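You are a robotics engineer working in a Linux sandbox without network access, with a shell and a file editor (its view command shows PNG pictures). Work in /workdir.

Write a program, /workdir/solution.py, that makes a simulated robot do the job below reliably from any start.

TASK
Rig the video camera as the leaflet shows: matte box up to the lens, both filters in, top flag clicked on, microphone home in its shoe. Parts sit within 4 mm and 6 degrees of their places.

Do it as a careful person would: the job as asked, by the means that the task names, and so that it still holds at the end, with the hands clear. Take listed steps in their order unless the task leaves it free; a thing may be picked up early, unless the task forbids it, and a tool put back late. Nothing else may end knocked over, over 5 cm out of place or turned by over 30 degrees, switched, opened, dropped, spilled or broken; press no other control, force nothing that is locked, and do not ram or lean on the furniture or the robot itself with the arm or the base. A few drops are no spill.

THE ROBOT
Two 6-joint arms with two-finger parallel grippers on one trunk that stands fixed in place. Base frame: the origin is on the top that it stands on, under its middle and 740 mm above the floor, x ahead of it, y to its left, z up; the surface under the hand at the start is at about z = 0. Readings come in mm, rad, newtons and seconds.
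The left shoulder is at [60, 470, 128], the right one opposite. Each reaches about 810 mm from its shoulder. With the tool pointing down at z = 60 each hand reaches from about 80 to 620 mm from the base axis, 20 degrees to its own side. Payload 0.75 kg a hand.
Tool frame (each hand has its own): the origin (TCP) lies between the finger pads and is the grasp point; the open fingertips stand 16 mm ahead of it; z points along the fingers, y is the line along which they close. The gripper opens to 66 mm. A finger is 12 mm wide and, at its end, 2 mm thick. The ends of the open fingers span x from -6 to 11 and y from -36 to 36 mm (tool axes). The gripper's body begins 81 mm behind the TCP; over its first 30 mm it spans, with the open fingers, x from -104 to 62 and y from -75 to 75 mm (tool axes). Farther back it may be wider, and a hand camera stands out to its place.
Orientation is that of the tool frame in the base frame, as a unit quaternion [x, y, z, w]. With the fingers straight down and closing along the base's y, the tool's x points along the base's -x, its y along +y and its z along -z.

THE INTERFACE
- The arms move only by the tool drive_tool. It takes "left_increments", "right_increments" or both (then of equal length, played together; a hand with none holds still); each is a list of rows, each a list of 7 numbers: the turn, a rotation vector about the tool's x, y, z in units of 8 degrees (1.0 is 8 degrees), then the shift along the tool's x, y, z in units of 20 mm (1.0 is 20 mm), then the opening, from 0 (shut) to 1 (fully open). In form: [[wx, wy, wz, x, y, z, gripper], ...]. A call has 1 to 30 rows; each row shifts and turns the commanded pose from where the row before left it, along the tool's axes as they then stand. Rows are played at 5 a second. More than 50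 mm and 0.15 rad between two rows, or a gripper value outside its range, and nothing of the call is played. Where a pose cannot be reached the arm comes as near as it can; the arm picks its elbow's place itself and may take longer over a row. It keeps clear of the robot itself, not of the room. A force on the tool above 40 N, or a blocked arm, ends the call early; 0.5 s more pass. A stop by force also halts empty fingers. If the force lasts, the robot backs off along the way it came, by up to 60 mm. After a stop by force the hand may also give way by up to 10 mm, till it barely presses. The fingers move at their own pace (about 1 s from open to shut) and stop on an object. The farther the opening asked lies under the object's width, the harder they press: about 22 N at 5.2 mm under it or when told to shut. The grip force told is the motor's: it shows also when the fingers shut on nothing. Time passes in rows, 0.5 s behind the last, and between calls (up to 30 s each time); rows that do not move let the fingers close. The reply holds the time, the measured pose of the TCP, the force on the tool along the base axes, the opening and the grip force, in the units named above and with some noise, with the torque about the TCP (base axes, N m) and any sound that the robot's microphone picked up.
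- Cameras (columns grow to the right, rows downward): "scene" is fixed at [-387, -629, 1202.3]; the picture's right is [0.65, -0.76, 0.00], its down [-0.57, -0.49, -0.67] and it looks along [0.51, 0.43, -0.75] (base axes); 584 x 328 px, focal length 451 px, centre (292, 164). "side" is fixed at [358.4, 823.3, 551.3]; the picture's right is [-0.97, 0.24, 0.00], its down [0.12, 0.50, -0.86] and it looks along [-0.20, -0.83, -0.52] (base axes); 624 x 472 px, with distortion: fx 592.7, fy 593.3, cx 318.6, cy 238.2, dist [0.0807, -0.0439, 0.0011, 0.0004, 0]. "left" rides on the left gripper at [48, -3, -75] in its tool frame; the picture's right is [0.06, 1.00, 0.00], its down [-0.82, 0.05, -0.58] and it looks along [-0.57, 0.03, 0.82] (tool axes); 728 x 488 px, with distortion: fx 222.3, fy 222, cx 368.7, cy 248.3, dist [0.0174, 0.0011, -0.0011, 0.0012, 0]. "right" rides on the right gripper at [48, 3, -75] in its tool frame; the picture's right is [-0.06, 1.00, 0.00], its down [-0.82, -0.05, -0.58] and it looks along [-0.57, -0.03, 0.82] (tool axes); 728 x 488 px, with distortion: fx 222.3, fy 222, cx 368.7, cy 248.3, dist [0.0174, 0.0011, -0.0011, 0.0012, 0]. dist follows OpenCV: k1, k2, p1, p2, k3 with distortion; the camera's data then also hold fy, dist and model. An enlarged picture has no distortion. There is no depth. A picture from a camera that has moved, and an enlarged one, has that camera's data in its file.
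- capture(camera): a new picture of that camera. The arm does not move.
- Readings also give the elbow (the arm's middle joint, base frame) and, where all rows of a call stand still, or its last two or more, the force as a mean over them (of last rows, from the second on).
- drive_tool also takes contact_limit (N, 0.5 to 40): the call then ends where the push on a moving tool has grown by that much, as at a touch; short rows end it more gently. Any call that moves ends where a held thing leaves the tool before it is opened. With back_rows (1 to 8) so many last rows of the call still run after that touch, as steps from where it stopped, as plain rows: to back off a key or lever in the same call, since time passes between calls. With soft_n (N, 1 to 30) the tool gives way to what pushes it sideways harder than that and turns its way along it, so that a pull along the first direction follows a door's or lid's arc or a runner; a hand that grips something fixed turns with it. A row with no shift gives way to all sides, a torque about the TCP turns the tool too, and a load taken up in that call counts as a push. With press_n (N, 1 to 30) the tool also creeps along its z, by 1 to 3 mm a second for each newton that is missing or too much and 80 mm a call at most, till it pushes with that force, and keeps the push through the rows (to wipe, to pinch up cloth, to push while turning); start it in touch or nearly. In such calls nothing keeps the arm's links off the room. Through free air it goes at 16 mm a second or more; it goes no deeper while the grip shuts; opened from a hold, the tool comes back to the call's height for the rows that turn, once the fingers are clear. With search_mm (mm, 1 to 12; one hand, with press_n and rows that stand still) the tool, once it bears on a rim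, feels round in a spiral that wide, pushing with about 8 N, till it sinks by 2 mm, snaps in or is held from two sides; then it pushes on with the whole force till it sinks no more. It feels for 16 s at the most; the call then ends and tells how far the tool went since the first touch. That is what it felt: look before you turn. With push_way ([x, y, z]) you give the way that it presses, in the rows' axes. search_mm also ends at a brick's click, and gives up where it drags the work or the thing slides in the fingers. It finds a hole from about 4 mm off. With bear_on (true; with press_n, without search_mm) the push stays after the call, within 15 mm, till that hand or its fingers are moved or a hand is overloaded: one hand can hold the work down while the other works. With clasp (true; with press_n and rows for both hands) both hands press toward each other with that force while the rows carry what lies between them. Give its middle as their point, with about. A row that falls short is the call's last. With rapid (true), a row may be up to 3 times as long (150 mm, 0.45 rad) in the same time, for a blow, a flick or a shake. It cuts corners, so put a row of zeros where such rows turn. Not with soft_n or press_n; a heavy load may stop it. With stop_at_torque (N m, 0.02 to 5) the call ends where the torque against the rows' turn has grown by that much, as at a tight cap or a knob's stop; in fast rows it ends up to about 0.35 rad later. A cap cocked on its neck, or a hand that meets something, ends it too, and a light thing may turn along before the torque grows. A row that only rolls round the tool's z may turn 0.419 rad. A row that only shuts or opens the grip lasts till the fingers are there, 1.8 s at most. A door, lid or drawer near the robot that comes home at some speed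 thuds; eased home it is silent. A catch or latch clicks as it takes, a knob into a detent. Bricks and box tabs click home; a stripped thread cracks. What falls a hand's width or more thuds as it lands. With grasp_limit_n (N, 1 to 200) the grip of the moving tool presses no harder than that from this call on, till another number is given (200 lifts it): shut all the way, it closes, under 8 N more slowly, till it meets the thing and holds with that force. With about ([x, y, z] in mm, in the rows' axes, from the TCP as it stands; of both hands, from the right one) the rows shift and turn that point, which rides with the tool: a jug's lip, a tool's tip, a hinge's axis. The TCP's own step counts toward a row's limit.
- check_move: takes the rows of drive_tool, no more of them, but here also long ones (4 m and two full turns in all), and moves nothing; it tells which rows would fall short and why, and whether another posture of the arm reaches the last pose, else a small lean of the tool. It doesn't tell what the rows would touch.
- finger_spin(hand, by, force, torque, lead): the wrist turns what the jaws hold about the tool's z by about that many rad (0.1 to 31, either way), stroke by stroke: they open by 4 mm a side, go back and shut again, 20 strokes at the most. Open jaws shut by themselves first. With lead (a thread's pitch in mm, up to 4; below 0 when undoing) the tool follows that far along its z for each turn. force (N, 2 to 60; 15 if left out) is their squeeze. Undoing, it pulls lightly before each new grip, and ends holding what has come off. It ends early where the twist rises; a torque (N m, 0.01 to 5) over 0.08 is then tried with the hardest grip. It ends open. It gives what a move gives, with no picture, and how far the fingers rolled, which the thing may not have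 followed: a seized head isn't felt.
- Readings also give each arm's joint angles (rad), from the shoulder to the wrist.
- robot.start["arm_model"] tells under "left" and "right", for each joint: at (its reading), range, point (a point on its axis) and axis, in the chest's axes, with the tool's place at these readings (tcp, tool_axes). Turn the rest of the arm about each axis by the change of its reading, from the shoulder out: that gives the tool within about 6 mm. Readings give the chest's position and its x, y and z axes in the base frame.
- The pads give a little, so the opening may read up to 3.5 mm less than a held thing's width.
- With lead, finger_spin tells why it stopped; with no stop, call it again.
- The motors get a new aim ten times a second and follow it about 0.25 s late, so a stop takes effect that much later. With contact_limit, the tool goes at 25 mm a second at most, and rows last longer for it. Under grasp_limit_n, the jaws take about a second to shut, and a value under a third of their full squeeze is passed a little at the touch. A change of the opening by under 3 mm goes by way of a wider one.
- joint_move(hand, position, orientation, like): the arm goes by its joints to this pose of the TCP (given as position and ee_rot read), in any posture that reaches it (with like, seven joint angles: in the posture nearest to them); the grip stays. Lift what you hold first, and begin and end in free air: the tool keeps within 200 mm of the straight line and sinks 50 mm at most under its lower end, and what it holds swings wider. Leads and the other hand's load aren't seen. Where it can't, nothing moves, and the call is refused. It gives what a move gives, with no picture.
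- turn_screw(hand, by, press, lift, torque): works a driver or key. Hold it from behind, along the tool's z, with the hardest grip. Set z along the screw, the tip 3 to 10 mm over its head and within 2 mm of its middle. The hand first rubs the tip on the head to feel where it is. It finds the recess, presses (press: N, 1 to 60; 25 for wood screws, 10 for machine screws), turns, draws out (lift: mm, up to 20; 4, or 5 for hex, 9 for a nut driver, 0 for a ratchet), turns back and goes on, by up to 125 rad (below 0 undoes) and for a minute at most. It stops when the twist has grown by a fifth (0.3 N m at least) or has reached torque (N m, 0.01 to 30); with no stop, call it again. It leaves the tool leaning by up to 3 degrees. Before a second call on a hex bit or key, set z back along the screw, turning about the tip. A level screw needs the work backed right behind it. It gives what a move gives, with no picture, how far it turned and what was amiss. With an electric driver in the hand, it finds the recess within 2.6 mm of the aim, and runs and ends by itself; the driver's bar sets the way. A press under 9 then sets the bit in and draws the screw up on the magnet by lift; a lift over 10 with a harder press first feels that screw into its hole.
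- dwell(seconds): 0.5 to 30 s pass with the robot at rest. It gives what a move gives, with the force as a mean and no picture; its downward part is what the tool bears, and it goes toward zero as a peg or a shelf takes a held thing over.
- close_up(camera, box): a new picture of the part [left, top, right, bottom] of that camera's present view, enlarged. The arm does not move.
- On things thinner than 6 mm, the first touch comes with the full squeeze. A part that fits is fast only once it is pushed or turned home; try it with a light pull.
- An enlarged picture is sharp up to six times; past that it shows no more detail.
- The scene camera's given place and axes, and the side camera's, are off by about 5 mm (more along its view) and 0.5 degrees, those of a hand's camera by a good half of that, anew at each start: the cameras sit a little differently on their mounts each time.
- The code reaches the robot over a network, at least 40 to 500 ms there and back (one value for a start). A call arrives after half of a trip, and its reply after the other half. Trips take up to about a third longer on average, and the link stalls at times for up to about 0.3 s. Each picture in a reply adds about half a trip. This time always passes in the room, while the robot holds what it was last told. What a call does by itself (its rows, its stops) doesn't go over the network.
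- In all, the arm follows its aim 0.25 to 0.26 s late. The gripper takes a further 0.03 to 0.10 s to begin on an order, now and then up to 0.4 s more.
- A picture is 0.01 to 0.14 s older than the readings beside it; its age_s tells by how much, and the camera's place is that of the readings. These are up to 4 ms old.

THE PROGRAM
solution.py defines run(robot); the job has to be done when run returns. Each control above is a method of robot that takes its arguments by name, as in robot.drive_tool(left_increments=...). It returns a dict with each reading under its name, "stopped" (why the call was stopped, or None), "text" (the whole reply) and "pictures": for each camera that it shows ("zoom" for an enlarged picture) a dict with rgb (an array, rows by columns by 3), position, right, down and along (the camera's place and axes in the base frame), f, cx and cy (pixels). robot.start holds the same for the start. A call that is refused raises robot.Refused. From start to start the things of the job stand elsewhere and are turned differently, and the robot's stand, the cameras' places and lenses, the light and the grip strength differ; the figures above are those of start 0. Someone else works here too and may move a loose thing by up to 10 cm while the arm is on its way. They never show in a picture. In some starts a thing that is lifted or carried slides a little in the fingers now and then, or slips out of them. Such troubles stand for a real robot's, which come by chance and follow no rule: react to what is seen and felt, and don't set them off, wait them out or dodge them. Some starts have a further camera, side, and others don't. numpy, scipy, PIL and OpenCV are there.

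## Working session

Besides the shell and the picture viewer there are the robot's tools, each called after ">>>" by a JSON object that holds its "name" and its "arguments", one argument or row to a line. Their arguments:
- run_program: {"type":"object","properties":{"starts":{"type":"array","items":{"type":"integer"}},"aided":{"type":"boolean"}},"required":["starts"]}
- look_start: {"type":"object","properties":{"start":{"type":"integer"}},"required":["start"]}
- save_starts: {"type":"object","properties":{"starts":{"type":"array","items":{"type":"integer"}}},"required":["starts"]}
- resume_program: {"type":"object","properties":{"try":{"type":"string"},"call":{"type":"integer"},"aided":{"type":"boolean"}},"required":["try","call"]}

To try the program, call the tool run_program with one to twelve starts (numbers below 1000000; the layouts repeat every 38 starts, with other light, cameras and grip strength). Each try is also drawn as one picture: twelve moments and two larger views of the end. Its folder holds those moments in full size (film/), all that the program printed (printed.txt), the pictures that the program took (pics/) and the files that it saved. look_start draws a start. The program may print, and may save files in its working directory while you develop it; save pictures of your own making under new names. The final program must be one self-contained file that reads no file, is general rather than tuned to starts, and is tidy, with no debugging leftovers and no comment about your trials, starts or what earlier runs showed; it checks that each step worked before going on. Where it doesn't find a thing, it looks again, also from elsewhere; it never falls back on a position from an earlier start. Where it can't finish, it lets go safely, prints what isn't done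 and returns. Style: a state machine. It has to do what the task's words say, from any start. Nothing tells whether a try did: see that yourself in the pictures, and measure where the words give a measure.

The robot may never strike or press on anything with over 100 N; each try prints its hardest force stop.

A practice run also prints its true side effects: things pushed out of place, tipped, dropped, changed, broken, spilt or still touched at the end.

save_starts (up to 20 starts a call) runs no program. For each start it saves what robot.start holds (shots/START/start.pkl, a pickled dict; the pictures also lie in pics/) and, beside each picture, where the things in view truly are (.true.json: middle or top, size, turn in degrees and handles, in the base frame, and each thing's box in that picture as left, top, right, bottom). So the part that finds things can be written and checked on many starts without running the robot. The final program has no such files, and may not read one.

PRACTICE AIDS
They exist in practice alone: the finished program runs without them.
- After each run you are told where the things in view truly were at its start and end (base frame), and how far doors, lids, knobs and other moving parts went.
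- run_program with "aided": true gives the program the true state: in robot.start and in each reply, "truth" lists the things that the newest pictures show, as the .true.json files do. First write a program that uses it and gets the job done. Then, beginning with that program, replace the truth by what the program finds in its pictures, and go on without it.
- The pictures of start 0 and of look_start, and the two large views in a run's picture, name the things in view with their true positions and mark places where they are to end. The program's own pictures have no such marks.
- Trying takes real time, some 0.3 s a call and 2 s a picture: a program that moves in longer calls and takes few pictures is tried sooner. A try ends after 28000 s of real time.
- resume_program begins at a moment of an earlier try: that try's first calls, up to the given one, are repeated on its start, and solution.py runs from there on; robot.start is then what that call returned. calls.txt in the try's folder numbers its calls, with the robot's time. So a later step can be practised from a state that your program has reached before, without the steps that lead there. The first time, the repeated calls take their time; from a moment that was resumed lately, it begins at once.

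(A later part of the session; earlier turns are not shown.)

```bash
cd /workdir; ls; ls runs | tail -20; cat tools/final.sh; wc -l src/*; diff -r src /tmp/src_040 && echo same
```

```text
__pycache__
exp
pics
runs
shots
solution.py
src
start0
tools
view
038_start158
038_start159
038_start160
038_start161
038_start162
038_start163
039_start0
039_start4
040_start164
040_start165
040_start166
040_start167
040_start168
040_start169
040_start170
040_start171
040_start172
040_start173
040_start174
040_start175
#!/bin/bash
cd /workdir; cat src/*.py | grep -v '# DEV' > solution.py; python3 -m py_compile solution.py && wc -l solution.py; awk 'length>120' solution.py
   114 src/a_geom.py
   172 src/b_shape.py
   147 src/c_models.py
   143 src/d_image.py
   176 src/e_arm.py
   293 src/f_world.py
   108 src/g_search.py
    90 src/g_vision.py
   108 src/h_plan.py
   327 src/j_hands.py
   189 src/k_find.py
   179 src/l_fit.py
   332 src/m_job.py
  2378 total
same
```

```bash
cd /workdir; ls runs/040_start174; cat runs/040_start174/printed.txt | tail -60; grep -n -i "leaflet" -r src | head -20
```

```text
calls.txt
film
film.png
log.pkl
log.txt
pics
printed.txt
snaps.pkl
solution.py
insert: stopped in row 6 (left hand): the held thing left the tool; the commanded pose is now the measured one
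  [177] +Z0(317,4,136) ? l26 lean36 >fit
lift: stopped in row 19 (right hand): the held thing left the tool; the commanded pose is now the measured one
  [311] +Z0(216,-297,8) ? r42 lean16 >fit
The video camera is rigged.
box b0 -0.1>0.2; red b0 0.3>0.9; blue b0 0.0>1.1; flag b0 0.9>-0.0; mic b0 -0.0>1.1
src/h_plan.py:21:        self.fixed += [(SHAPES[name], world.where(name), 8.0 if name == 'leaflet' else 0.0) for name in world.things()
src/m_job.py:73:        if not self.finder.find(['leaflet', 'rig']) and 'rig' in self.world.lost:
src/m_job.py:86:            self.vision.look(hand, [name for name in self.world.things() if name != 'leaflet'])
src/m_job.py:90:        """Picks the first part, in the leaflet's order, that is not in its place."""
src/c_models.py:88:def leaflet_shape():
src/c_models.py:128:          'red': filter_shape('red', -1), 'blue': filter_shape('blue', 1), 'leaflet': leaflet_shape()}
src/c_models.py:145:          'mic': 'microphone', 'stand': 'filter stand', 'leaflet': 'leaflet'}
```

```bash
cd /workdir; cat src/a_geom.py src/b_shape.py src/c_models.py
```

```text
"""Rigs the video camera: matte box up to the lens, both filters in, top flag clicked on, microphone in its shoe.

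The arms' readings are too rough for these fits, so every thing is measured by matching a model of its edges to
the pictures, and one filter estimates the things, the cameras and the arms' errors together. One hand fits a part
in short steps while the other hand's camera watches. The state machine is the class Job, at the end:

    survey > choose > plan > approach > grasp > lift > carry > observe > insert > seat > release > check_box > choose
    choose > review > choose > report      when every part is in place
    approach > relocate > choose           when a part has been moved
    approach > drag > choose               when no hand gets round a part
    lift or carry > set_down > choose      when a part needs another grip
    any state > recover                    after a setback; after too many, give_up > retire > report

Lengths are in mm, angles in rad, and poses are 4 by 4 matrices.
"""

import collections
import contextlib
import functools
import itertools

import cv2
import numpy as np
from scipy.sparse.csgraph import dijkstra
from scipy.spatial import ConvexHull
from scipy.spatial.distance import cdist
from scipy.spatial.transform import Rotation

# ---------------------------------------------------------------- geometry

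X, Y, Z = np.eye(3)
DEG = np.pi / 180


def rot(v):
    return cv2.Rodrigues(np.asarray(v, float))[0]


def rotvec(R):
    return Rotation.from_matrix(R[:3, :3]).as_rotvec()


def pose(R=None, p=(0, 0, 0)):
    T = np.eye(4)
    if R is not None:
        T[:3, :3] = R
    T[:3, 3] = p
    return T


def shift(x=0.0, y=0.0, z=0.0):
    return pose(None, (x, y, z))


def turn(v):
    return pose(rot(v))


def inv(T):
    return pose(T[:3, :3].T, -T[:3, :3].T @ T[:3, 3])


def apply(T, P):
    return np.asarray(P, float) @ T[:3, :3].T + T[:3, 3]


def norm(v):
    return np.linalg.norm(v, axis=-1)


def unit(v):
    v = np.asarray(v, float)
    return v / np.maximum(norm(v), 1e-12)[..., None]


def nudge(d):
    """The pose of a shift and a rotation vector, given as six numbers."""
    return pose(rot(d[3:]), d[:3])


def offset(T):
    return np.r_[T[:3, 3], rotvec(T)]


def adjoint(T):
    """Carries a small motion from the axes of T to those that T is given in."""
    R = T[:3, :3]
    A = np.zeros((6, 6))
    A[:3, :3] = A[3:, 3:] = R
    A[:3, 3:] = np.cross(T[:3, 3], R.T).T
    return A


def upright(up):
    """The shortest turn that brings a direction to the vertical."""
    axis = np.cross(up, Z)
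    return turn(np.arccos(np.clip(up[2], -1, 1)) * (unit(axis) if axis.any() else Y))


def directions(n):
    """So many directions, spread evenly."""
    z, a = 1 - (2 * np.arange(n) + 1) / n, 2.39996 * np.arange(n)
    return np.c_[np.sqrt(1 - z * z) * np.cos(a), np.sqrt(1 - z * z) * np.sin(a), z]


def corners(*spans):
    return np.array(list(itertools.product(*spans)), float)


def spread6(mm, degrees):
    """Six standard deviations: three of place and three of turn."""
    return np.r_[np.broadcast_to(mm, 3), np.broadcast_to(degrees, 3) * DEG]


# ------------------------------------------------------------------ shapes

class Shape:
    """A rigid thing: convex solids that hide what lies behind them, and points along its edges."""

    STEP = 1.43

    def __init__(self):
        self.planes, self.hulls, self.paints, self.rows = [], [], [], []

    def solid(self, normals, points, paint):
        normals, points = np.array(normals, float), np.array(points, float)
        self.planes.append(np.c_[normals, (points @ normals.T).max(0)])
        self.hulls.append(points)
        self.paints.append(paint)

    def hull(self, points, paint='black'):
        self.solid(np.unique(ConvexHull(points).equations[:, :3].round(3), axis=0), points, paint)

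    def mark(self, at, along, out, spread, radius, weight, owner):
        """Edge points: the surface curves round `at` with `radius`, its normals within acos(spread) of `out`."""
        rows = np.empty((len(at), 14))
        rows[:, 0:3], rows[:, 3:6], rows[:, 6:9] = at, along, out
        rows[:, 9:] = spread, radius, weight, owner, len(self.rows)
        self.rows.append(rows)

    def line(self, a, b, out, spread=2.0, radius=0.0, weight=1.0, owner=-1):
        a, b = np.array(a, float), np.array(b, float)
        n = max(1, int((norm(b - a) - 1.1) / self.STEP))
        s = (np.arange(n)[:, None] + 1.0) / (n + 1)
        self.mark(a + s * (b - a), unit(b - a), out, spread, radius, weight, owner)

    def outline(self, points, out, weight=1.0):
        for a, b in zip(points, np.roll(points, -1, 0)):
            self.line(a, b, out, weight=weight)

    def ring(self, centre, axis, radius, lean=0.0, spread=2.0, weight=1.0, owner=-1):
        """A circle; the surface's normal there leans outward from the axis by `lean`."""
        e = spokes(axis, max(10, int(2 * np.pi * radius / self.STEP)))
        out = np.cos(lean) * axis + np.sin(lean) * e
        self.mark(np.array(centre) + radius * e, np.cross(axis, e), out, spread, 0.0, weight, owner)

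    def block(self, xs, ys, zs, paint, bevel=0.0, weight=1.0):
        spans = np.sort([xs, ys, zs], 1).astype(float)
        self.solid([X, -X, Y, -Y, Z, -Z], corners(*spans), paint)
        core = spans + [bevel, -bevel]
        for k, i, j in itertools.product(range(3), (0, 1), (0, 1)):
            u, v = (k + 1) % 3, (k + 2) % 3
            ends, out = np.empty((2, 3)), np.zeros(3)
            ends[:, k], ends[:, u], ends[:, v] = core[k], core[u, i], core[v, j]
            out[u], out[v] = 2 * i - 1, 2 * j - 1
            self.line(*ends, unit(out), 0.707, bevel, weight, len(self.planes) - 1)

    def turned(self, origin, axis, profile, paint, weight=1.0):
        """A convex turned part; the profile lists (place along the axis, radius)."""
        origin, e = np.array(origin, float), spokes(axis, 12)
        self.solid([*e, axis, -axis], np.vstack([origin + s * axis + r * e for s, r in profile]), paint)
        owner, leans = len(self.planes) - 1, [np.pi]
        for (s0, r0), (s1, r1) in zip(profile, profile[1:]):
            leans.append(np.arctan2(s1 - s0, r0 - r1))
            for side in (1, -1) if r0 == r1 else ():
                self.line(origin + s0 * axis, origin + s1 * axis, side * e[0], -1.0, r0, weight, owner)
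        for (s, r), a, b in zip(profile, leans, leans[1:] + [0.0]):
            self.ring(origin + s * axis, axis, r, (a + b) / 2, np.cos((a - b) / 2), weight, owner)

    def plate(self, polygon, zs, paint):
        """A convex polygon, counter-clockwise, drawn out along z."""
        a = np.c_[polygon, np.zeros(len(polygon))]
        b = np.roll(a, -1, 0)
        outs = unit(np.cross(b - a, Z))
        self.solid([*outs, Z, -Z], [*(a + zs[0] * Z), *(a + zs[1] * Z)], paint)
        for p, q, out in zip(a, b, outs):
            for z, side in zip(zs, (-Z, Z)):
                self.line(p + z * Z, q + z * Z, unit(out + side), 0.707, 0.0, 1.0, len(self.planes) - 1)

    def done(self):
        """Stacks the solids; where two meet, their edge is dropped if they are flush, and else faces the nook."""
        self.first = np.cumsum([0] + [len(p) for p in self.planes[:-1]])
        self.planes = np.vstack(self.planes)
        self.points = np.vstack(self.hulls)
        self.low, self.high = self.points.min(0), self.points.max(0)
        self.middle = (self.low + self.high) / 2
        self.reach = norm(self.points - self.middle).max()
        rows = np.vstack(self.rows) if self.rows else np.zeros((0, 14))
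        out, side = rows[:, 6:9], np.cross(rows[:, 3:6], rows[:, 6:9])
        apex = rows[:, :3] + 1.414 * rows[:, 10:11] * out
        around = np.array([out, side, -side])
        empty = np.array([self.depth(apex + 0.4 * d) <= 0 for d in around])
        square = abs(rows[:, 9] - 0.707) < 0.01
        nook = square & (empty.sum(0) == 1)
        rows[nook, :3], rows[nook, 6:9], rows[nook, 9:11] = apex[nook], (around * empty[..., None]).sum(0)[nook], (2, 0)
        rows[nook, 12] = -1
        self.rows = rows[(~square | empty.all(0) | nook) & (rows[:, 11] > 0)]
        return self

    def skin(self):
        """Points spread over the solids, for judging clearance."""
        share = np.linspace(0, 1, 9)[:, None, None, None]
        P = np.vstack([(share * h[:, None] + (1 - share) * h).reshape(-1, 3) for h in self.hulls])
        P = P[np.argsort(-norm(P - self.middle))]
        return P[np.unique(np.floor(P / (6 + 0.13 * self.reach)), axis=0, return_index=True)[1]]

    def flesh(self):
        """For each kind of paint, points spread inside the solids that bear it."""
        random, found = np.random.default_rng(0), {}
        for hull, paint in zip(self.hulls, self.paints):
            count = int(np.prod(np.sort(np.ptp(hull, axis=0))[1:]) / 10)
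            inside = random.dirichlet(np.full(len(hull), 2.5 / len(hull)), count) @ hull
            found.setdefault('plain' if paint in ('black', 'grey', 'steel') else paint, []).extend(inside)
        return {paint: random.permutation(P)[:32] for paint, P in found.items() if paint not in ('glass', 'wood')}

    def depth(self, P):
        """About how deep the points lie inside (negative outside)."""
        d = self.planes[:, 3] - P @ self.planes[:, :3].T
        return np.minimum.reduceat(d, self.first, 1).max(1)

    def entry(self, eye, P, grow):
        """For each point and solid, where on the way from the eye to the point the solid begins (inf: missed)."""
        den = (P - eye) @ self.planes[:, :3].T
        den[abs(den) < 1e-9] = 1e-9
        t = (self.planes[:, 3] + grow - self.planes[:, :3] @ eye) / den
        enter = np.maximum.reduceat(np.where(den < 0, t, -np.inf), self.first, 1)
        leave = np.minimum.reduceat(np.where(den > 0, t, np.inf), self.first, 1)
        return np.where((enter < leave) & (enter > 0), enter, np.inf)

    def hit(self, eye, P, grow):
        """Where on the way from the eye to each point, 0 to 1, the shape begins (over 1: it is not in the way)."""
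        ray, found = P - eye, np.full(len(P), np.inf)
        nearest = np.clip(ray @ (self.middle - eye) / (ray * ray).sum(1), 0, 1)
        close = norm(eye + nearest[:, None] * ray - self.middle) < self.reach + 2 * grow
        if close.any():
            found[close] = self.entry(eye, P[close], grow).min(1)
        return found

    def resting(self, up):
        """The pose in which the shape lies on the table with this direction of it upward."""
        T = upright(up)
        return shift(z=-apply(T, self.points)[:, 2].min()) @ T

    def contour(self, eye):
        """Where each edge point appears from the eye, whether it is on a silhouette, and whether it faces the eye."""
        at, along, out = self.rows[:, :3], self.rows[:, 3:6], self.rows[:, 6:9]
        spread, radius = self.rows[:, 9], self.rows[:, 10]
        back = eye - at
        back -= along * (back * along).sum(1)[:, None]
        lean = np.minimum(radius / np.maximum(norm(back), 1e-6), 0.9)[:, None]
        back = unit(back)
        n = np.cross(along, back)
        n *= np.where((n * out).sum(1) < 0, -1, 1)[:, None]
        n = n * np.sqrt(1 - lean ** 2) + back * lean
        rim = (n * out).sum(1) >= spread
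        front = (unit(eye - at) * out).sum(1) > 0.15 * (spread > 1)
        sharp = (radius < 2) & (abs(spread - 0.97) > 0.035)
        return at + radius[:, None] * np.where(rim[:, None], n, out), rim, rim | (front & sharp)

    def unhidden(self, eye, k, P):
        """Which of the edge points k, lying at P, no other solid of the shape hides."""
        hit = self.entry(eye, P, -0.12) < 1
        owner = self.rows[k, 12].astype(int)
        hit[np.flatnonzero(owner >= 0), owner[owner >= 0]] = False
        return ~hit.any(1)


def spokes(axis, n):
    """So many directions round an axis."""
    u = unit(np.cross(axis, Y if abs(axis[1]) < 0.9 else X))
    a = 2 * np.pi * np.arange(n)[:, None] / n
    return np.cos(a) * u + np.sin(a) * np.cross(axis, u)


# ------------------------------------------------------------------ models
# Each thing's x points the way the lens does, and its origin lies under its middle.

def rig_shape():
    s = Shape()
    s.block((-125.1, 79.7), (-55, 55), (2, 13), 'steel', 1.4, 0.6)
    s.block((-100, -20.3), (-44.7, 44.7), (13, 55.3), 'black', 1.5)
    s.block((-85, -36), (-28, 28), (55.3, 79.5), 'steel', 1.2, 0.3)
    s.block((-110.35, -10.35), (-40, 40), (79.5, 167.9), 'grey', 4.9)
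    s.turned((0, 0, 122.55), X, [(-10.35, 29.4), (57.8, 29.4), (59.05, 27.85)], 'black')
    for x in (21.5, 24.3):
        s.ring((x, 0, 122.55), X, 29.4, np.pi / 2, weight=2, owner=len(s.planes) - 1)
    s.ring((59.05, 0, 122.55), X, 23.05)
    s.ring((-25.1, -40, 146.7), -Y, 7.2)
    s.outline([(-102.5, -40, 113), (-42.3, -40, 113), (-42.3, -40, 155.6), (-102.5, -40, 155.6)], -Y)
    for side in (-1, 1):
        s.turned((0, 30.1 * side, 37.2), X, [(-20.3, 7.5), (122.85, 7.5), (125, 6)], 'steel')
        s.block((-77.4, -47.4), (10.6 * side, 13.45 * side), (167.9, 171.9), 'steel', 0.4)
        s.block((-75.4, -47.4), (7 * side, 13.45 * side), (171.9, 175), 'steel', 0.4)
    s.block((-47.4, -43.4), (-13.45, 13.45), (167.9, 175), 'steel', 0.4)
    return s.done()


def box_shape():
    s = Shape()
    wide, slot, floor, top = 46, 37.9, 59.85, 141.85
    s.block((-27.95, 11.9), (-wide, wide), (0, 31.85), 'black')
    s.block((-25.9, -0.15), (-15.8, 15.8), (31.85, 54.9), 'black', 1.3)
    for side in (-1, 1):
        s.ring((-27.95, 30.1 * side, 15.85), -X, 7.9, weight=2)
        s.ring((11.9, 30.1 * side, 15.85), X, 7.9, weight=2)
        s.block((-28, 1.6), (slot * side, wide * side), (floor, top), 'black', 0.65)
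        s.block((1.6, 28), (43.05 * side, wide * side), (57.9, 137), 'black', 0.65)
        s.block((-15.3, -11.1), (30.2 * side, slot * side), (floor, top), 'black', 0.65, 0.5)
        s.turned((17, 12 * side, 0), Z, [(top, 2.95), (148.85, 2.95), (150, 1.8)], 'steel')
        s.line((1.6, wide * side, floor), (1.6, wide * side, top), side * Y)
        s.line((-28, slot * side, floor), (-28, slot * side, top), -X)
    s.line((1.6, -wide, top), (1.6, wide, top), Z, weight=2)
    for xs in ((-28, -24.1), (-2.45, 1.6)):
        s.block(xs, (-slot, slot), (125.85, top), 'black', 0.65)
        s.block(xs, (-slot, slot), (floor, 75.9), 'black', 0.65)
        for side in (-1, 1):
            s.block(xs, (25 * side, slot * side), (75.9, 125.85), 'black', 0.65)
    s.block((-28, 1.6), (-wide, wide), (54.9, floor), 'black', 0.65)
    s.block((1.6, 28), (-wide, wide), (54.9, 57.9), 'black', 0.65)
    s.block((1.6, 28), (-wide, wide), (137, top), 'black', 0.65)
    return s.done()


def filter_shape(colour, side):
    s = Shape()
    s.block((-4, 4), (-37, 37), (0, 12), colour, 1.15)
    s.block((-4, 4), (-37, 37), (67.9, 81.9), colour, 1.15)
    s.block((-4, 4), (-37, -28), (12, 67.9), colour, 1.15)
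    s.block((-4, 4), (28, 37), (12, 67.9), colour, 1.15)
    s.block((-1, 1), (-28, 28), (12, 67.9), 'glass')
    s.block((-4, 4), (8 * side, 34.05 * side), (81.9, 106), colour, 2.1)
    return s.done()


def stand_shape():
    s = Shape()
    s.block((-55, 55), (-52, 52), (0, 29.9), 'wood')
    for x in (-24, 24):
        s.outline([(x - 5, -38.1, 29.9), (x + 5, -38.1, 29.9), (x + 5, 38.1, 29.9), (x - 5, 38.1, 29.9)], Z)
    return s.done()


def flag_shape():
    s = Shape()
    s.block((-35.5, -17.5), (-21, 21), (0, 15.9), 'grey')
    half = [(-17.5, 46.05), (28.7, 55.05), (32.3, 54.45), (34.9, 52.15), (35.8, 49.05)]
    s.plate([(x, -y) for x, y in half] + half[::-1], (0, 1.8), 'black')
    for y, (z, out) in itertools.product((-12.1, 12.1), ((0, -Z), (15.9, Z))):
        s.outline([(-30, y - 3.47, z), (-23, y - 3.47, z), (-23, y + 3.47, z), (-30, y + 3.47, z)], out, 2)
    return s.done()


def mic_shape():
    s = Shape()
    s.block((-6.1, 17.9), (-10, 10), (0, 3.4), 'black', 0.4)
    s.block((-2.1, 13.85), (-5.95, 5.95), (3.4, 22), 'black', 0.6)
    s.turned((0, 0, 30), X, [(-39.35, 10.25), (-38.25, 11.5), (0.85, 11.5)], 'black')
    s.turned((0, 0, 30), X, [(0.85, 11.9), (3.9, 14), (34.85, 14), (41, 11)], 'orange')
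    return s.done()


def leaflet_shape():
    s = Shape()
    face = np.array([(-210, -96, 1), (210, -96, 1), (210, 53, 265), (-210, 53, 265)])
    out = unit(np.cross(face[1] - face[0], face[2] - face[1]))
    s.hull([*face, *(face - 3 * out)], 'paper')
    s.hull([(x, y, z) for x in (-200, 200) for y, z in ((-90, 0), (96, 0), (20, 195))], 'paper')
    s.outline(face, out, 2)
    return s.done()


@functools.lru_cache(None)
def hand_shape(gap, padding=0):
    """The gripper in its tool frame, with its body padded; its edges are those that its own camera sees."""
    s = Shape()
    tip = [(-1.35, 0, 15), (8.25, 0, 15), (-1.35, 2.5, 15), (8.25, 2.5, 15)]
    knuckle = [(-22.7, 5.8, -45), (20.7, 5.8, -45), (-22.7, 27.5, -45), (20.7, 27.5, -45)]
    for side in (-1, 1):
        def placed(points):
            return (np.array(points) + [0, gap / 2, 0]) * [1, side, 1]
        s.hull(placed(tip + knuckle))
        s.hull(placed([*knuckle, *corners((-26, 26), (6, 40), (-42, -84))]))
        for a, b in (((-1.35, 0, 15), (-22.7, 5.8, -45)), ((8.25, 0, 14.9), (-1.35, 0, 15)),
                     ((8.25, 2.55, 14.9), (15.5, 17.1, -20)), ((4.1, 2.6, -12), (7.85, 4.35, -30))):
            s.line(*placed([a, b]), unit([1, -0.5 * side, -1]), weight=2)
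    for spans in (((-30, 25), (-75, 75), (-118, -84)), ((-38, 30), (-38, 38), (-225, -118)),
                  ((-114, -38), (-26, 26), (-165, -98)), ((25, 66), (-16, 16), (-105, -86))):
        s.hull(corners(*np.add(spans, (-padding, padding))))
    return s.done()


def post_shape(*lengths):
    """Round bars, each given by its ends and its radius."""
    s = Shape()
    for a, b, radius in lengths:
        along = np.subtract(b, a)
        s.turned(a, unit(along), [(0, radius), (norm(along), radius)], 'black', 0)
    return s.done()


SHAPES = {'rig': rig_shape(), 'box': box_shape(), 'stand': stand_shape(), 'flag': flag_shape(), 'mic': mic_shape(),
          'red': filter_shape('red', -1), 'blue': filter_shape('blue', 1), 'leaflet': leaflet_shape()}
LIMB = post_shape((-35 * Z, 335 * Z, 48))
PEDESTAL = post_shape((-128 * Z, -115 * Z, 110), (-115 * Z, -45 * Z, 70), (-45 * Z, 20 * Z, 50))
TRUNK = post_shape((0 * Z, 60 * Z, 48), (60 * Z, 105 * Z, 38), ((-14, 0, 100), (-168, 0, 564), 22),
                   ((-168, 0, 564), (-168, 0, 720), 22), ((-130, -50, 665), (-130, 50, 665), 35))

# Where each part belongs: on what, and where in the frame of that.
PLACES = {'box': ('rig', shift(87.05, 0, 21.35)),
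          'red': ('box', shift(-19.65, 0, 60.85)),
          'blue': ('box', shift(-6.8, 0, 60.85)),
          'flag': ('box', shift(43.5, 0, 141.85)),
          'mic': ('rig', shift(-65.3, 0, 168.1))}
# The table's near right and far left corners, from the rig in its middle; walls meet at the far one.
BENCH = np.array([(-370, -590), (390, 590)])
LENS_FRONT = (59.05, 0, 135)
IN_STAND = {'red': shift(24, 0, 8), 'blue': shift(-24, 0, 8)}
TITLES = {'rig': 'video camera', 'box': 'matte box', 'red': 'red filter', 'blue': 'blue filter', 'flag': 'top flag',
          'mic': 'microphone', 'stand': 'filter stand', 'leaflet': 'leaflet'}
```

```bash
cd /workdir; cat src/d_image.py src/e_arm.py
```

```text
# ---------------------------------------------------------------- pictures

class Lens:
    """How a camera maps points to pixels."""

    def __init__(self, f, size=(600, 600), centre=(300, 300), dist=np.zeros(5)):
        self.width, self.height = size
        self.f, self.centre, self.dist = f * np.ones(2), np.array(centre, float), np.array(dist, float)

    def bend(self, xy):
        k1, k2, p1, p2, k3 = self.dist
        x, y = xy[..., 0], xy[..., 1]
        r2 = np.minimum(x * x + y * y, 4.5)
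        radial = 1 + r2 * (k1 + r2 * (k2 + r2 * k3))
        return np.stack([x * radial + 2 * p1 * x * y + p2 * (r2 + 2 * x * x),
                         y * radial + 2 * p2 * x * y + p1 * (r2 + 2 * y * y)], -1)

    def project(self, P):
        xy = np.clip(P[..., :2] / np.maximum(P[..., 2:], 1e-3), -50, 50)
        return (self.bend(xy) if self.dist.any() else xy) * self.f + self.centre

    def rays(self, uv):
        seen = (np.asarray(uv, float) - self.centre) / self.f
        xy = seen.copy()
        for _ in range(6):
            xy += seen - self.bend(xy)
        return np.concatenate([xy, np.ones_like(xy[..., :1])], -1)

    def inside(self, uv, margin=3):
        return ((uv >= margin) & (uv <= [self.width - 1 - margin, self.height - 1 - margin])).all(-1)


def tone(rgb):
    """Brightness on a scale that brings out edges in the dark."""
    return 60 * np.log(rgb + 40)


class Picture(Lens):
    """A picture with its edge finding."""

    BINS = 12

    def __init__(self, data):
        self.rgb = np.asarray(data['rgb'], np.float32)
        super().__init__([data['f'], data.get('fy', data['f'])], self.rgb.shape[1::-1],
                         (data['cx'] - 0.5, data['cy'] - 0.5), data.get('dist', np.zeros(5)))
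        self.cache = {}

    def edge_maps(self, slack):
        """For each direction, how near (on the scale of slack pixels) each place is to an edge that runs that way."""
        cell = 1 if slack < 3 else 2
        if ('ridges', cell) not in self.cache:
            self.cache['ridges', cell] = self.ridges(cell)
        if slack not in self.cache:
            strength, angle = self.cache['ridges', cell]
            maps = np.zeros((self.BINS,) + strength.shape, np.float32)
            for k in range(self.BINS):
                runs = abs((angle - np.pi * k / self.BINS + np.pi / 2) % np.pi - np.pi / 2) < 0.3
                for level in (1.0, 2.5):
                    far = cv2.distanceTransform(np.uint8(~(runs & (strength > level))), cv2.DIST_L2, 3)
                    maps[k] += 0.5 * np.exp(-0.5 * np.minimum(far * (cell / slack), 9) ** 2)
                maps[k] -= 0.7 * cv2.blur(maps[k], (int(12 * slack / cell) | 1,) * 2)
            maps[:, [0, -1]] = maps[:, :, [0, -1]] = 0.1
            self.cache[slack] = maps
        return self.cache[slack], cell

    def ridges(self, cell):
        """The strength and direction of the picture's edges, on a grid of that many pixels."""
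        smooth = cv2.GaussianBlur(tone(self.rgb), (0, 0), 0.5 + 0.5 * cell)[::cell, ::cell]
        gx, gy = (cv2.Scharr(smooth, cv2.CV_32F, *d) / 32 for d in ((1, 0), (0, 1)))
        xx, yy, xy = (gx * gx).sum(2), (gy * gy).sum(2), (gx * gy).sum(2)
        size, angle = np.sqrt(xx + yy), 0.5 * np.arctan2(2 * xy, xx - yy)
        v, u = np.indices(size.shape, np.float32)
        crest = np.ones(size.shape, bool)
        for side in (1, -1):
            crest &= size >= cv2.remap(size, u + side * np.cos(angle), v + side * np.sin(angle), cv2.INTER_LINEAR)
        floor = cv2.medianBlur(np.uint8(np.minimum(size * 40, 255)), 21) / np.float32(40)
        return crest * size / (0.7 + 2.2 * np.minimum(floor, 1.5)), angle

    def closeness(self, uv, normal, slack):
        """Edge support for points uv (..., n, 2) whose edges have the given normals."""
        maps, cell = self.edge_maps(slack)
        k = np.rint(np.arctan2(normal[..., 1], normal[..., 0]) * self.BINS / np.pi).astype(int) % self.BINS
        u = np.clip(uv[..., 0] / cell + 0.5, 0, maps.shape[2] - 1).astype(int)
        v = np.clip(uv[..., 1] / cell + 0.5, 0, maps.shape[1] - 1).astype(int)
        return maps[k, v, u]

    def crossings(self, uv, normal, reach):
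        """The three clearest edges across each point's normal: their distances in pixels and clearness, 0 to 1."""
        steps = np.arange(-reach - 4, reach + 5)
        tangent = normal[:, ::-1] * [1, -1]
        profile = 0
        for aside in (-2.4, -1.2, 0, 1.2, 2.4):
            at = np.float32((uv + aside * tangent)[:, None] + steps[:, None] * normal[:, None])
            profile = profile + cv2.remap(self.rgb, at, None, cv2.INTER_LINEAR, borderMode=cv2.BORDER_REPLICATE) / 5
        slope, contrast = (norm(2 * (p[:, 3:-1] - p[:, 1:-3]) + p[:, 4:] - p[:, :-4]) / 8
                           for p in (profile, tone(profile)))
        left, mid, right = slope[:, :-2], slope[:, 1:-1], slope[:, 2:]
        noise = 0.45 + 1.8 * np.minimum(np.percentile(contrast, 30, axis=1, keepdims=True), 0.8)
        size = np.where((mid >= left) & (mid > right) & (contrast[:, 1:-1] > noise), contrast[:, 1:-1], 0)
        where = steps[3:-3] + 0.5 * (right - left) / np.maximum(2 * mid - left - right, 1e-6)
        best = np.argsort(-size, 1)[:, :3]
        size, where = np.take_along_axis(size, best, 1), np.take_along_axis(where, best, 1)
        clear = np.clip((size / noise - 1) / 1.5, 0, 1) * np.sqrt(size / np.maximum(size[:, :1], 1e-6))
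        return np.where(size > 0, where, 0), clear


class Sight:
    """The edge points of a shape as one picture should show them, with how they move as the shape does."""

    def __init__(self, picture, shape, T, blockers=(), most=600, spacing=3.5):
        eye = inv(T)[:3, 3]
        P, rim, facing = shape.contour(eye)
        k, P, rim = np.flatnonzero(facing), P[facing], rim[facing]
        C = apply(T, P)
        uv = picture.project(C)
        run = picture.project(C + 0.1 * shape.rows[k, 3:6] @ T[:3, :3].T) - uv
        lot = (k * 0.618034) % 1 / np.clip(norm(run) * 10 * shape.STEP / spacing, 1e-6, 1.0)
        in_frame = picture.inside(uv) & (C[:, 2] > 20)
        keep = in_frame & (lot < 1)
        keep &= lot < 2.5 * most / max(keep.sum(), 1)
        keep[keep] = shape.unhidden(eye, k[keep], P[keep])
        open_to_view = keep.sum()
        for other, B, grow in blockers:
            keep[keep] = other.hit(inv(B)[:3, 3], apply(inv(B), C[keep] - (0.5 + grow) * unit(C[keep])), grow) > 1
        self.share = keep.sum() / max(open_to_view, 1) * in_frame.sum() / max(len(k), 1)
        if keep.sum() > most:
            keep &= lot < np.sort(lot[keep])[most]
        self.index, self.points, self.rim, self.uv = k[keep], P[keep], rim[keep], uv[keep]
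        self.normal = unit(run[keep])[:, ::-1] * [1, -1]
        self.scale = picture.f[0] / C[keep, 2]
        self.weight = shape.rows[self.index, 11] * np.where(self.rim, 1.0, 0.5)
        self.blur = np.where(self.rim, 0.08, 0.1 + 0.5 * shape.rows[self.index, 10]) * self.scale
        edge = shape.rows[self.index, 13].astype(int)
        self.precision = self.weight / (0.3 + 0.5 * np.bincount(edge)[edge] * (0.04 + self.blur ** 2))
        slide = np.stack([picture.project(C[keep] + 0.01 * T[:3, i]) - self.uv for i in range(3)], -1) * 100
        self.flow = np.concatenate([slide, np.cross(self.points[:, None], slide)], -1)
        self.across = np.einsum('ni,nij->nj', self.normal, self.flow)

    def __len__(self):
        return len(self.uv)


# -------------------------------------------------------------------- arms

OTHER = {'left': 'right', 'right': 'left'}
NO_PUSH = np.zeros((2, 3))


class Setback(Exception):
    """A step did not work."""


class Arm:
    """Kinematics and joint-space motion of one arm; both arms count their angles the same way round."""

    GIVE = np.array([6.0, 3.4, 3.2, 15.0, 5.0, 20.0]) * 1e-3        # rad per N m
    FRICTION = np.array([4.2, 2.0, 6.5, 2.0, 2.5, 3.5]) * 1e-3      # rad
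    LEVER = np.array([450, 500, 350, 200, 200, 50])                 # mm at the tool per rad, roughly
    WEIGHTS = 7.8, 7.4, 6.9                                         # N: upper arm, forearm and hand
    FULL_GAP = 66.0

    def __init__(self, robot, name):
        self.robot, self.name = robot, name
        model, used = robot.start['arm_model'][name], [0, 1, 3, 4, 5, 6]
        shoulder, elbow, wrist = np.array(model['point'])[[1, 3, 5]]
        self.shoulder = shoulder + np.round(robot.start['chest position'])
        self.upper, self.fore, self.tool = norm(elbow - shoulder), norm(wrist - elbow), norm(model['tcp'] - wrist)
        self.crook = model['at'][3] - np.arccos(unit(elbow - shoulder) @ unit(wrist - elbow))
        self.low, self.high = np.array(model['range'])[used].T + [[0.1], [-0.1]]
        self.low[2], self.low[4] = self.crook + 0.3, 0.2
        self.clicked, self.verdicts = False, {}
        self.take(robot.start)
        self.aim, self.opening, self.aim_known = self.reading, self.gap, False
        self.learnt = np.zeros((6, 2))
        self.learnt_doubt = np.tile(np.diag([2e-3, 1.2e-3]) ** 2, (6, 1, 1))

    def frames(self, q):
        """The tool's pose, and each joint's axis with a point on it."""
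        waist = rot(q[0] * Z)
        elbow = self.shoulder + self.upper * waist @ rot((q[1] + self.crook) * Y) @ Z
        fore = waist @ rot((q[1] + q[2]) * Y) @ rot(q[3] * Z)
        wrist = elbow + self.fore * fore[:, 2]
        R = fore @ rot(q[4] * Y) @ rot(q[5] * Z)
        axes = np.array([Z, waist[:, 1], waist[:, 1], fore[:, 2], fore[:, 1], R[:, 2]])
        points = np.array([self.shoulder, self.shoulder, elbow, wrist, wrist, wrist])
        return pose(R, wrist + self.tool * R[:, 2]), axes, points

    def forward(self, q):
        return self.frames(q)[0]

    def inverse(self, T):
        w = T[:3, 3] - self.tool * T[:3, 2] - self.shoulder
        bend = np.arccos(np.clip((w @ w - self.upper ** 2 - self.fore ** 2) / (2 * self.upper * self.fore), -1, 1))
        lean = np.arctan2(np.hypot(w[0], w[1]), w[2])
        lean -= np.arctan2(self.fore * np.sin(bend), self.upper + self.fore * np.cos(bend))
        waist = np.arctan2(w[1], w[0])
        R = (rot(waist * Z) @ rot((lean + bend) * Y)).T @ T[:3, :3]
        return np.array([waist, lean - self.crook, bend + self.crook, np.arctan2(R[1, 2], R[0, 2]),
                         np.arccos(np.clip(R[2, 2], -1, 1)), np.arctan2(R[2, 1], -R[2, 0])])

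    def leeway(self, q):
        """How far the joints stay from the ends of their useful range."""
        return min((q - self.low).min(), (self.high - q).min())

    def take(self, reply):
        """Takes in the readings of a reply."""
        self.note(pose(Rotation.from_quat(reply[self.name + '_ee_rot']).as_matrix(), reply[self.name + '_position']))
        self.gap = reply[self.name + '_finger_gap']
        self.clicked |= any(sound in reply['text'].lower() for sound in ('click', 'snap'))

    def note(self, reading):
        self.reading, self.q = reading, self.inverse(reading)

    def row(self, A, B):
        """The row that takes the tool from one pose to another."""
        step = offset(inv(A) @ B)
        return np.r_[step[3:] / (8 * DEG), step[:3] / 20, np.clip(self.opening / self.FULL_GAP, 0, 1)].tolist()

    def allows(self, q, opening):
        """Whether the robot lets the arm take this posture with the fingers so far open, its own body being near."""
        key = *q.round(3), opening
        if key not in self.verdicts:
            if abs(self.gap - opening) > 2:
                self.grip(opening)
            poses = [self.aim] + [self.forward(step) for step in np.linspace(self.q, self.aim_for(q), 12)]
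            rows = [self.row(A, B) for A, B in zip(poses, poses[1:])]
            reply = self.robot.check_move(**{self.name + '_increments': rows})
            self.verdicts[key] = f' {len(rows)} (' not in reply['text']
        return self.verdicts[key]

    def play(self, aims):
        """Sends a row for each set of joint angles; tells why the robot stopped early, if it did."""
        rows = []
        for q in aims:
            T = self.forward(q)
            step, self.aim = offset(inv(self.aim) @ T), T
            n = int(max(norm(step[:3]) / 48, norm(step[3:]) / 0.145)) + 1
            rows += [self.row(nudge(step * k / n), nudge(step * (k + 1) / n)) for k in range(n)]
        known, self.aim_known = self.aim_known, False
        for first in range(0, len(rows), 30):
            reply = self.robot.drive_tool(**{self.name + '_increments': rows[first:first + 30]})
            self.take(reply)
            if reply['stopped'] or 'as far as the arm can' in reply['text']:
                self.aim = self.forward(self.aim_for(self.q))
                return reply['stopped'] or 'out of reach'
        self.aim_known = known
        return None

    def anchor(self):
        """Rows count from the commanded pose, which only a move to a given pose makes known. Needs free air."""
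        T = self.forward(self.aim_for(self.q))
        try:
            self.take(self.robot.joint_move(hand=self.name, position=T[:3, 3].tolist(),
                                            orientation=Rotation.from_matrix(T[:3, :3]).as_quat().tolist()))
        except self.robot.Refused:
            return
        self.aim, self.aim_known = T, True

    def aim_for(self, q, way=0.0, push=NO_PUSH):
        """The command that brings the joints to q against weight and friction, and pushes: a force, a tool point."""
        T, axes, points = self.frames(q)
        torque = np.cross(axes, apply(T, push[1]) - points) @ push[0] / 1000
        middles = points[1:3].mean(0), points[2:4].mean(0), apply(T, (-15, 0, -120))
        for last, at, weight in zip((2, 3, 6), middles, self.WEIGHTS):
            torque[:last] += np.cross(axes, at - points)[:last, 2] * weight / 1000
        friction = self.FRICTION + self.learnt[:, 1]
        friction[1] += 1.3e-3 * abs(torque[1])
        return q + self.GIVE * torque + self.learnt[:, 0] + way * friction

    def grip(self, opening):
        """Moves the fingers while the arm stays where it is."""
        self.opening = opening
        self.play([self.aim_for(self.q)] * 5)

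    def between(self, a, b, mm, angle):
        """Joint angles from a to b, in steps of the tool no longer than given."""
        poses = [self.forward(a + s * (b - a)) for s in np.linspace(0, 1, 7)]
        steps = np.array([offset(inv(A) @ B) for A, B in zip(poses, poses[1:])])
        n = int(np.ceil(6 * max(norm(steps[:, :3]).max() / mm, norm(steps[:, 3:]).max() / angle) + 1e-9))
        return [a + (b - a) * k / n for k in range(1, n + 1)]

    def travel(self, stations, pace=30.0):
        """Goes through the stations, starting and stopping gently."""
        if not self.aim_known:
            self.anchor()
        aims, a = [], self.q
        for b in stations:
            n = len(self.between(a, b, pace, pace * 0.0045)) + 2
            speed = np.minimum(np.minimum(np.arange(1, n + 1), np.arange(n, 0, -1)), 3)
            aims += [self.aim_for(a + s * (b - a)) for s in np.cumsum(speed) / speed.sum()]
            a = b
        stopped = self.play(aims + aims[-1:])
        if stopped:
            raise Setback(f'the {self.name} arm was stopped on its way ({stopped})')

    def creep(self, stations, pace=3.0, free=True, push=NO_PUSH):
        """Moves finely: each joint is aimed ahead by what its friction takes, and relaxed at the end.

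        In free air the result also refines what is known of each joint's sag and friction.
        """
        aims, a, way = [], self.q, np.zeros(6)
        for b in stations:
            turned = np.where(abs(b - a) * self.LEVER > 0.05, np.sign(b - a), way)
            steps = ([a] if (turned != way)[:3].any() else []) + self.between(a, b, pace, pace * 0.008)
            aims += [self.aim_for(q, turned, push) for q in steps]
            a, way = b, turned
        stopped = self.play(aims + aims[-1:] * 2 + [self.aim_for(a, 0.0, push)])
        self.aim_known &= norm((self.forward(a) - self.reading)[:3, 3]) < 10
        for j in np.flatnonzero(way) if free and self.aim_known else ():
            row, doubt = np.array([1, way[j]]), self.learnt_doubt[j]
            doubt += np.diag([5e-4, 2.5e-4]) ** 2
            gain = doubt @ row / (row @ doubt @ row + 2e-3 ** 2)
            doubt -= np.outer(gain, row @ doubt)
            learnt = self.learnt[j] + gain * np.clip(a[j] - self.q[j], -8e-3, 8e-3)
            self.learnt[j] = np.clip(learnt, (-8e-3, -1.5e-3), (8e-3, 4e-3))
        return stopped
```

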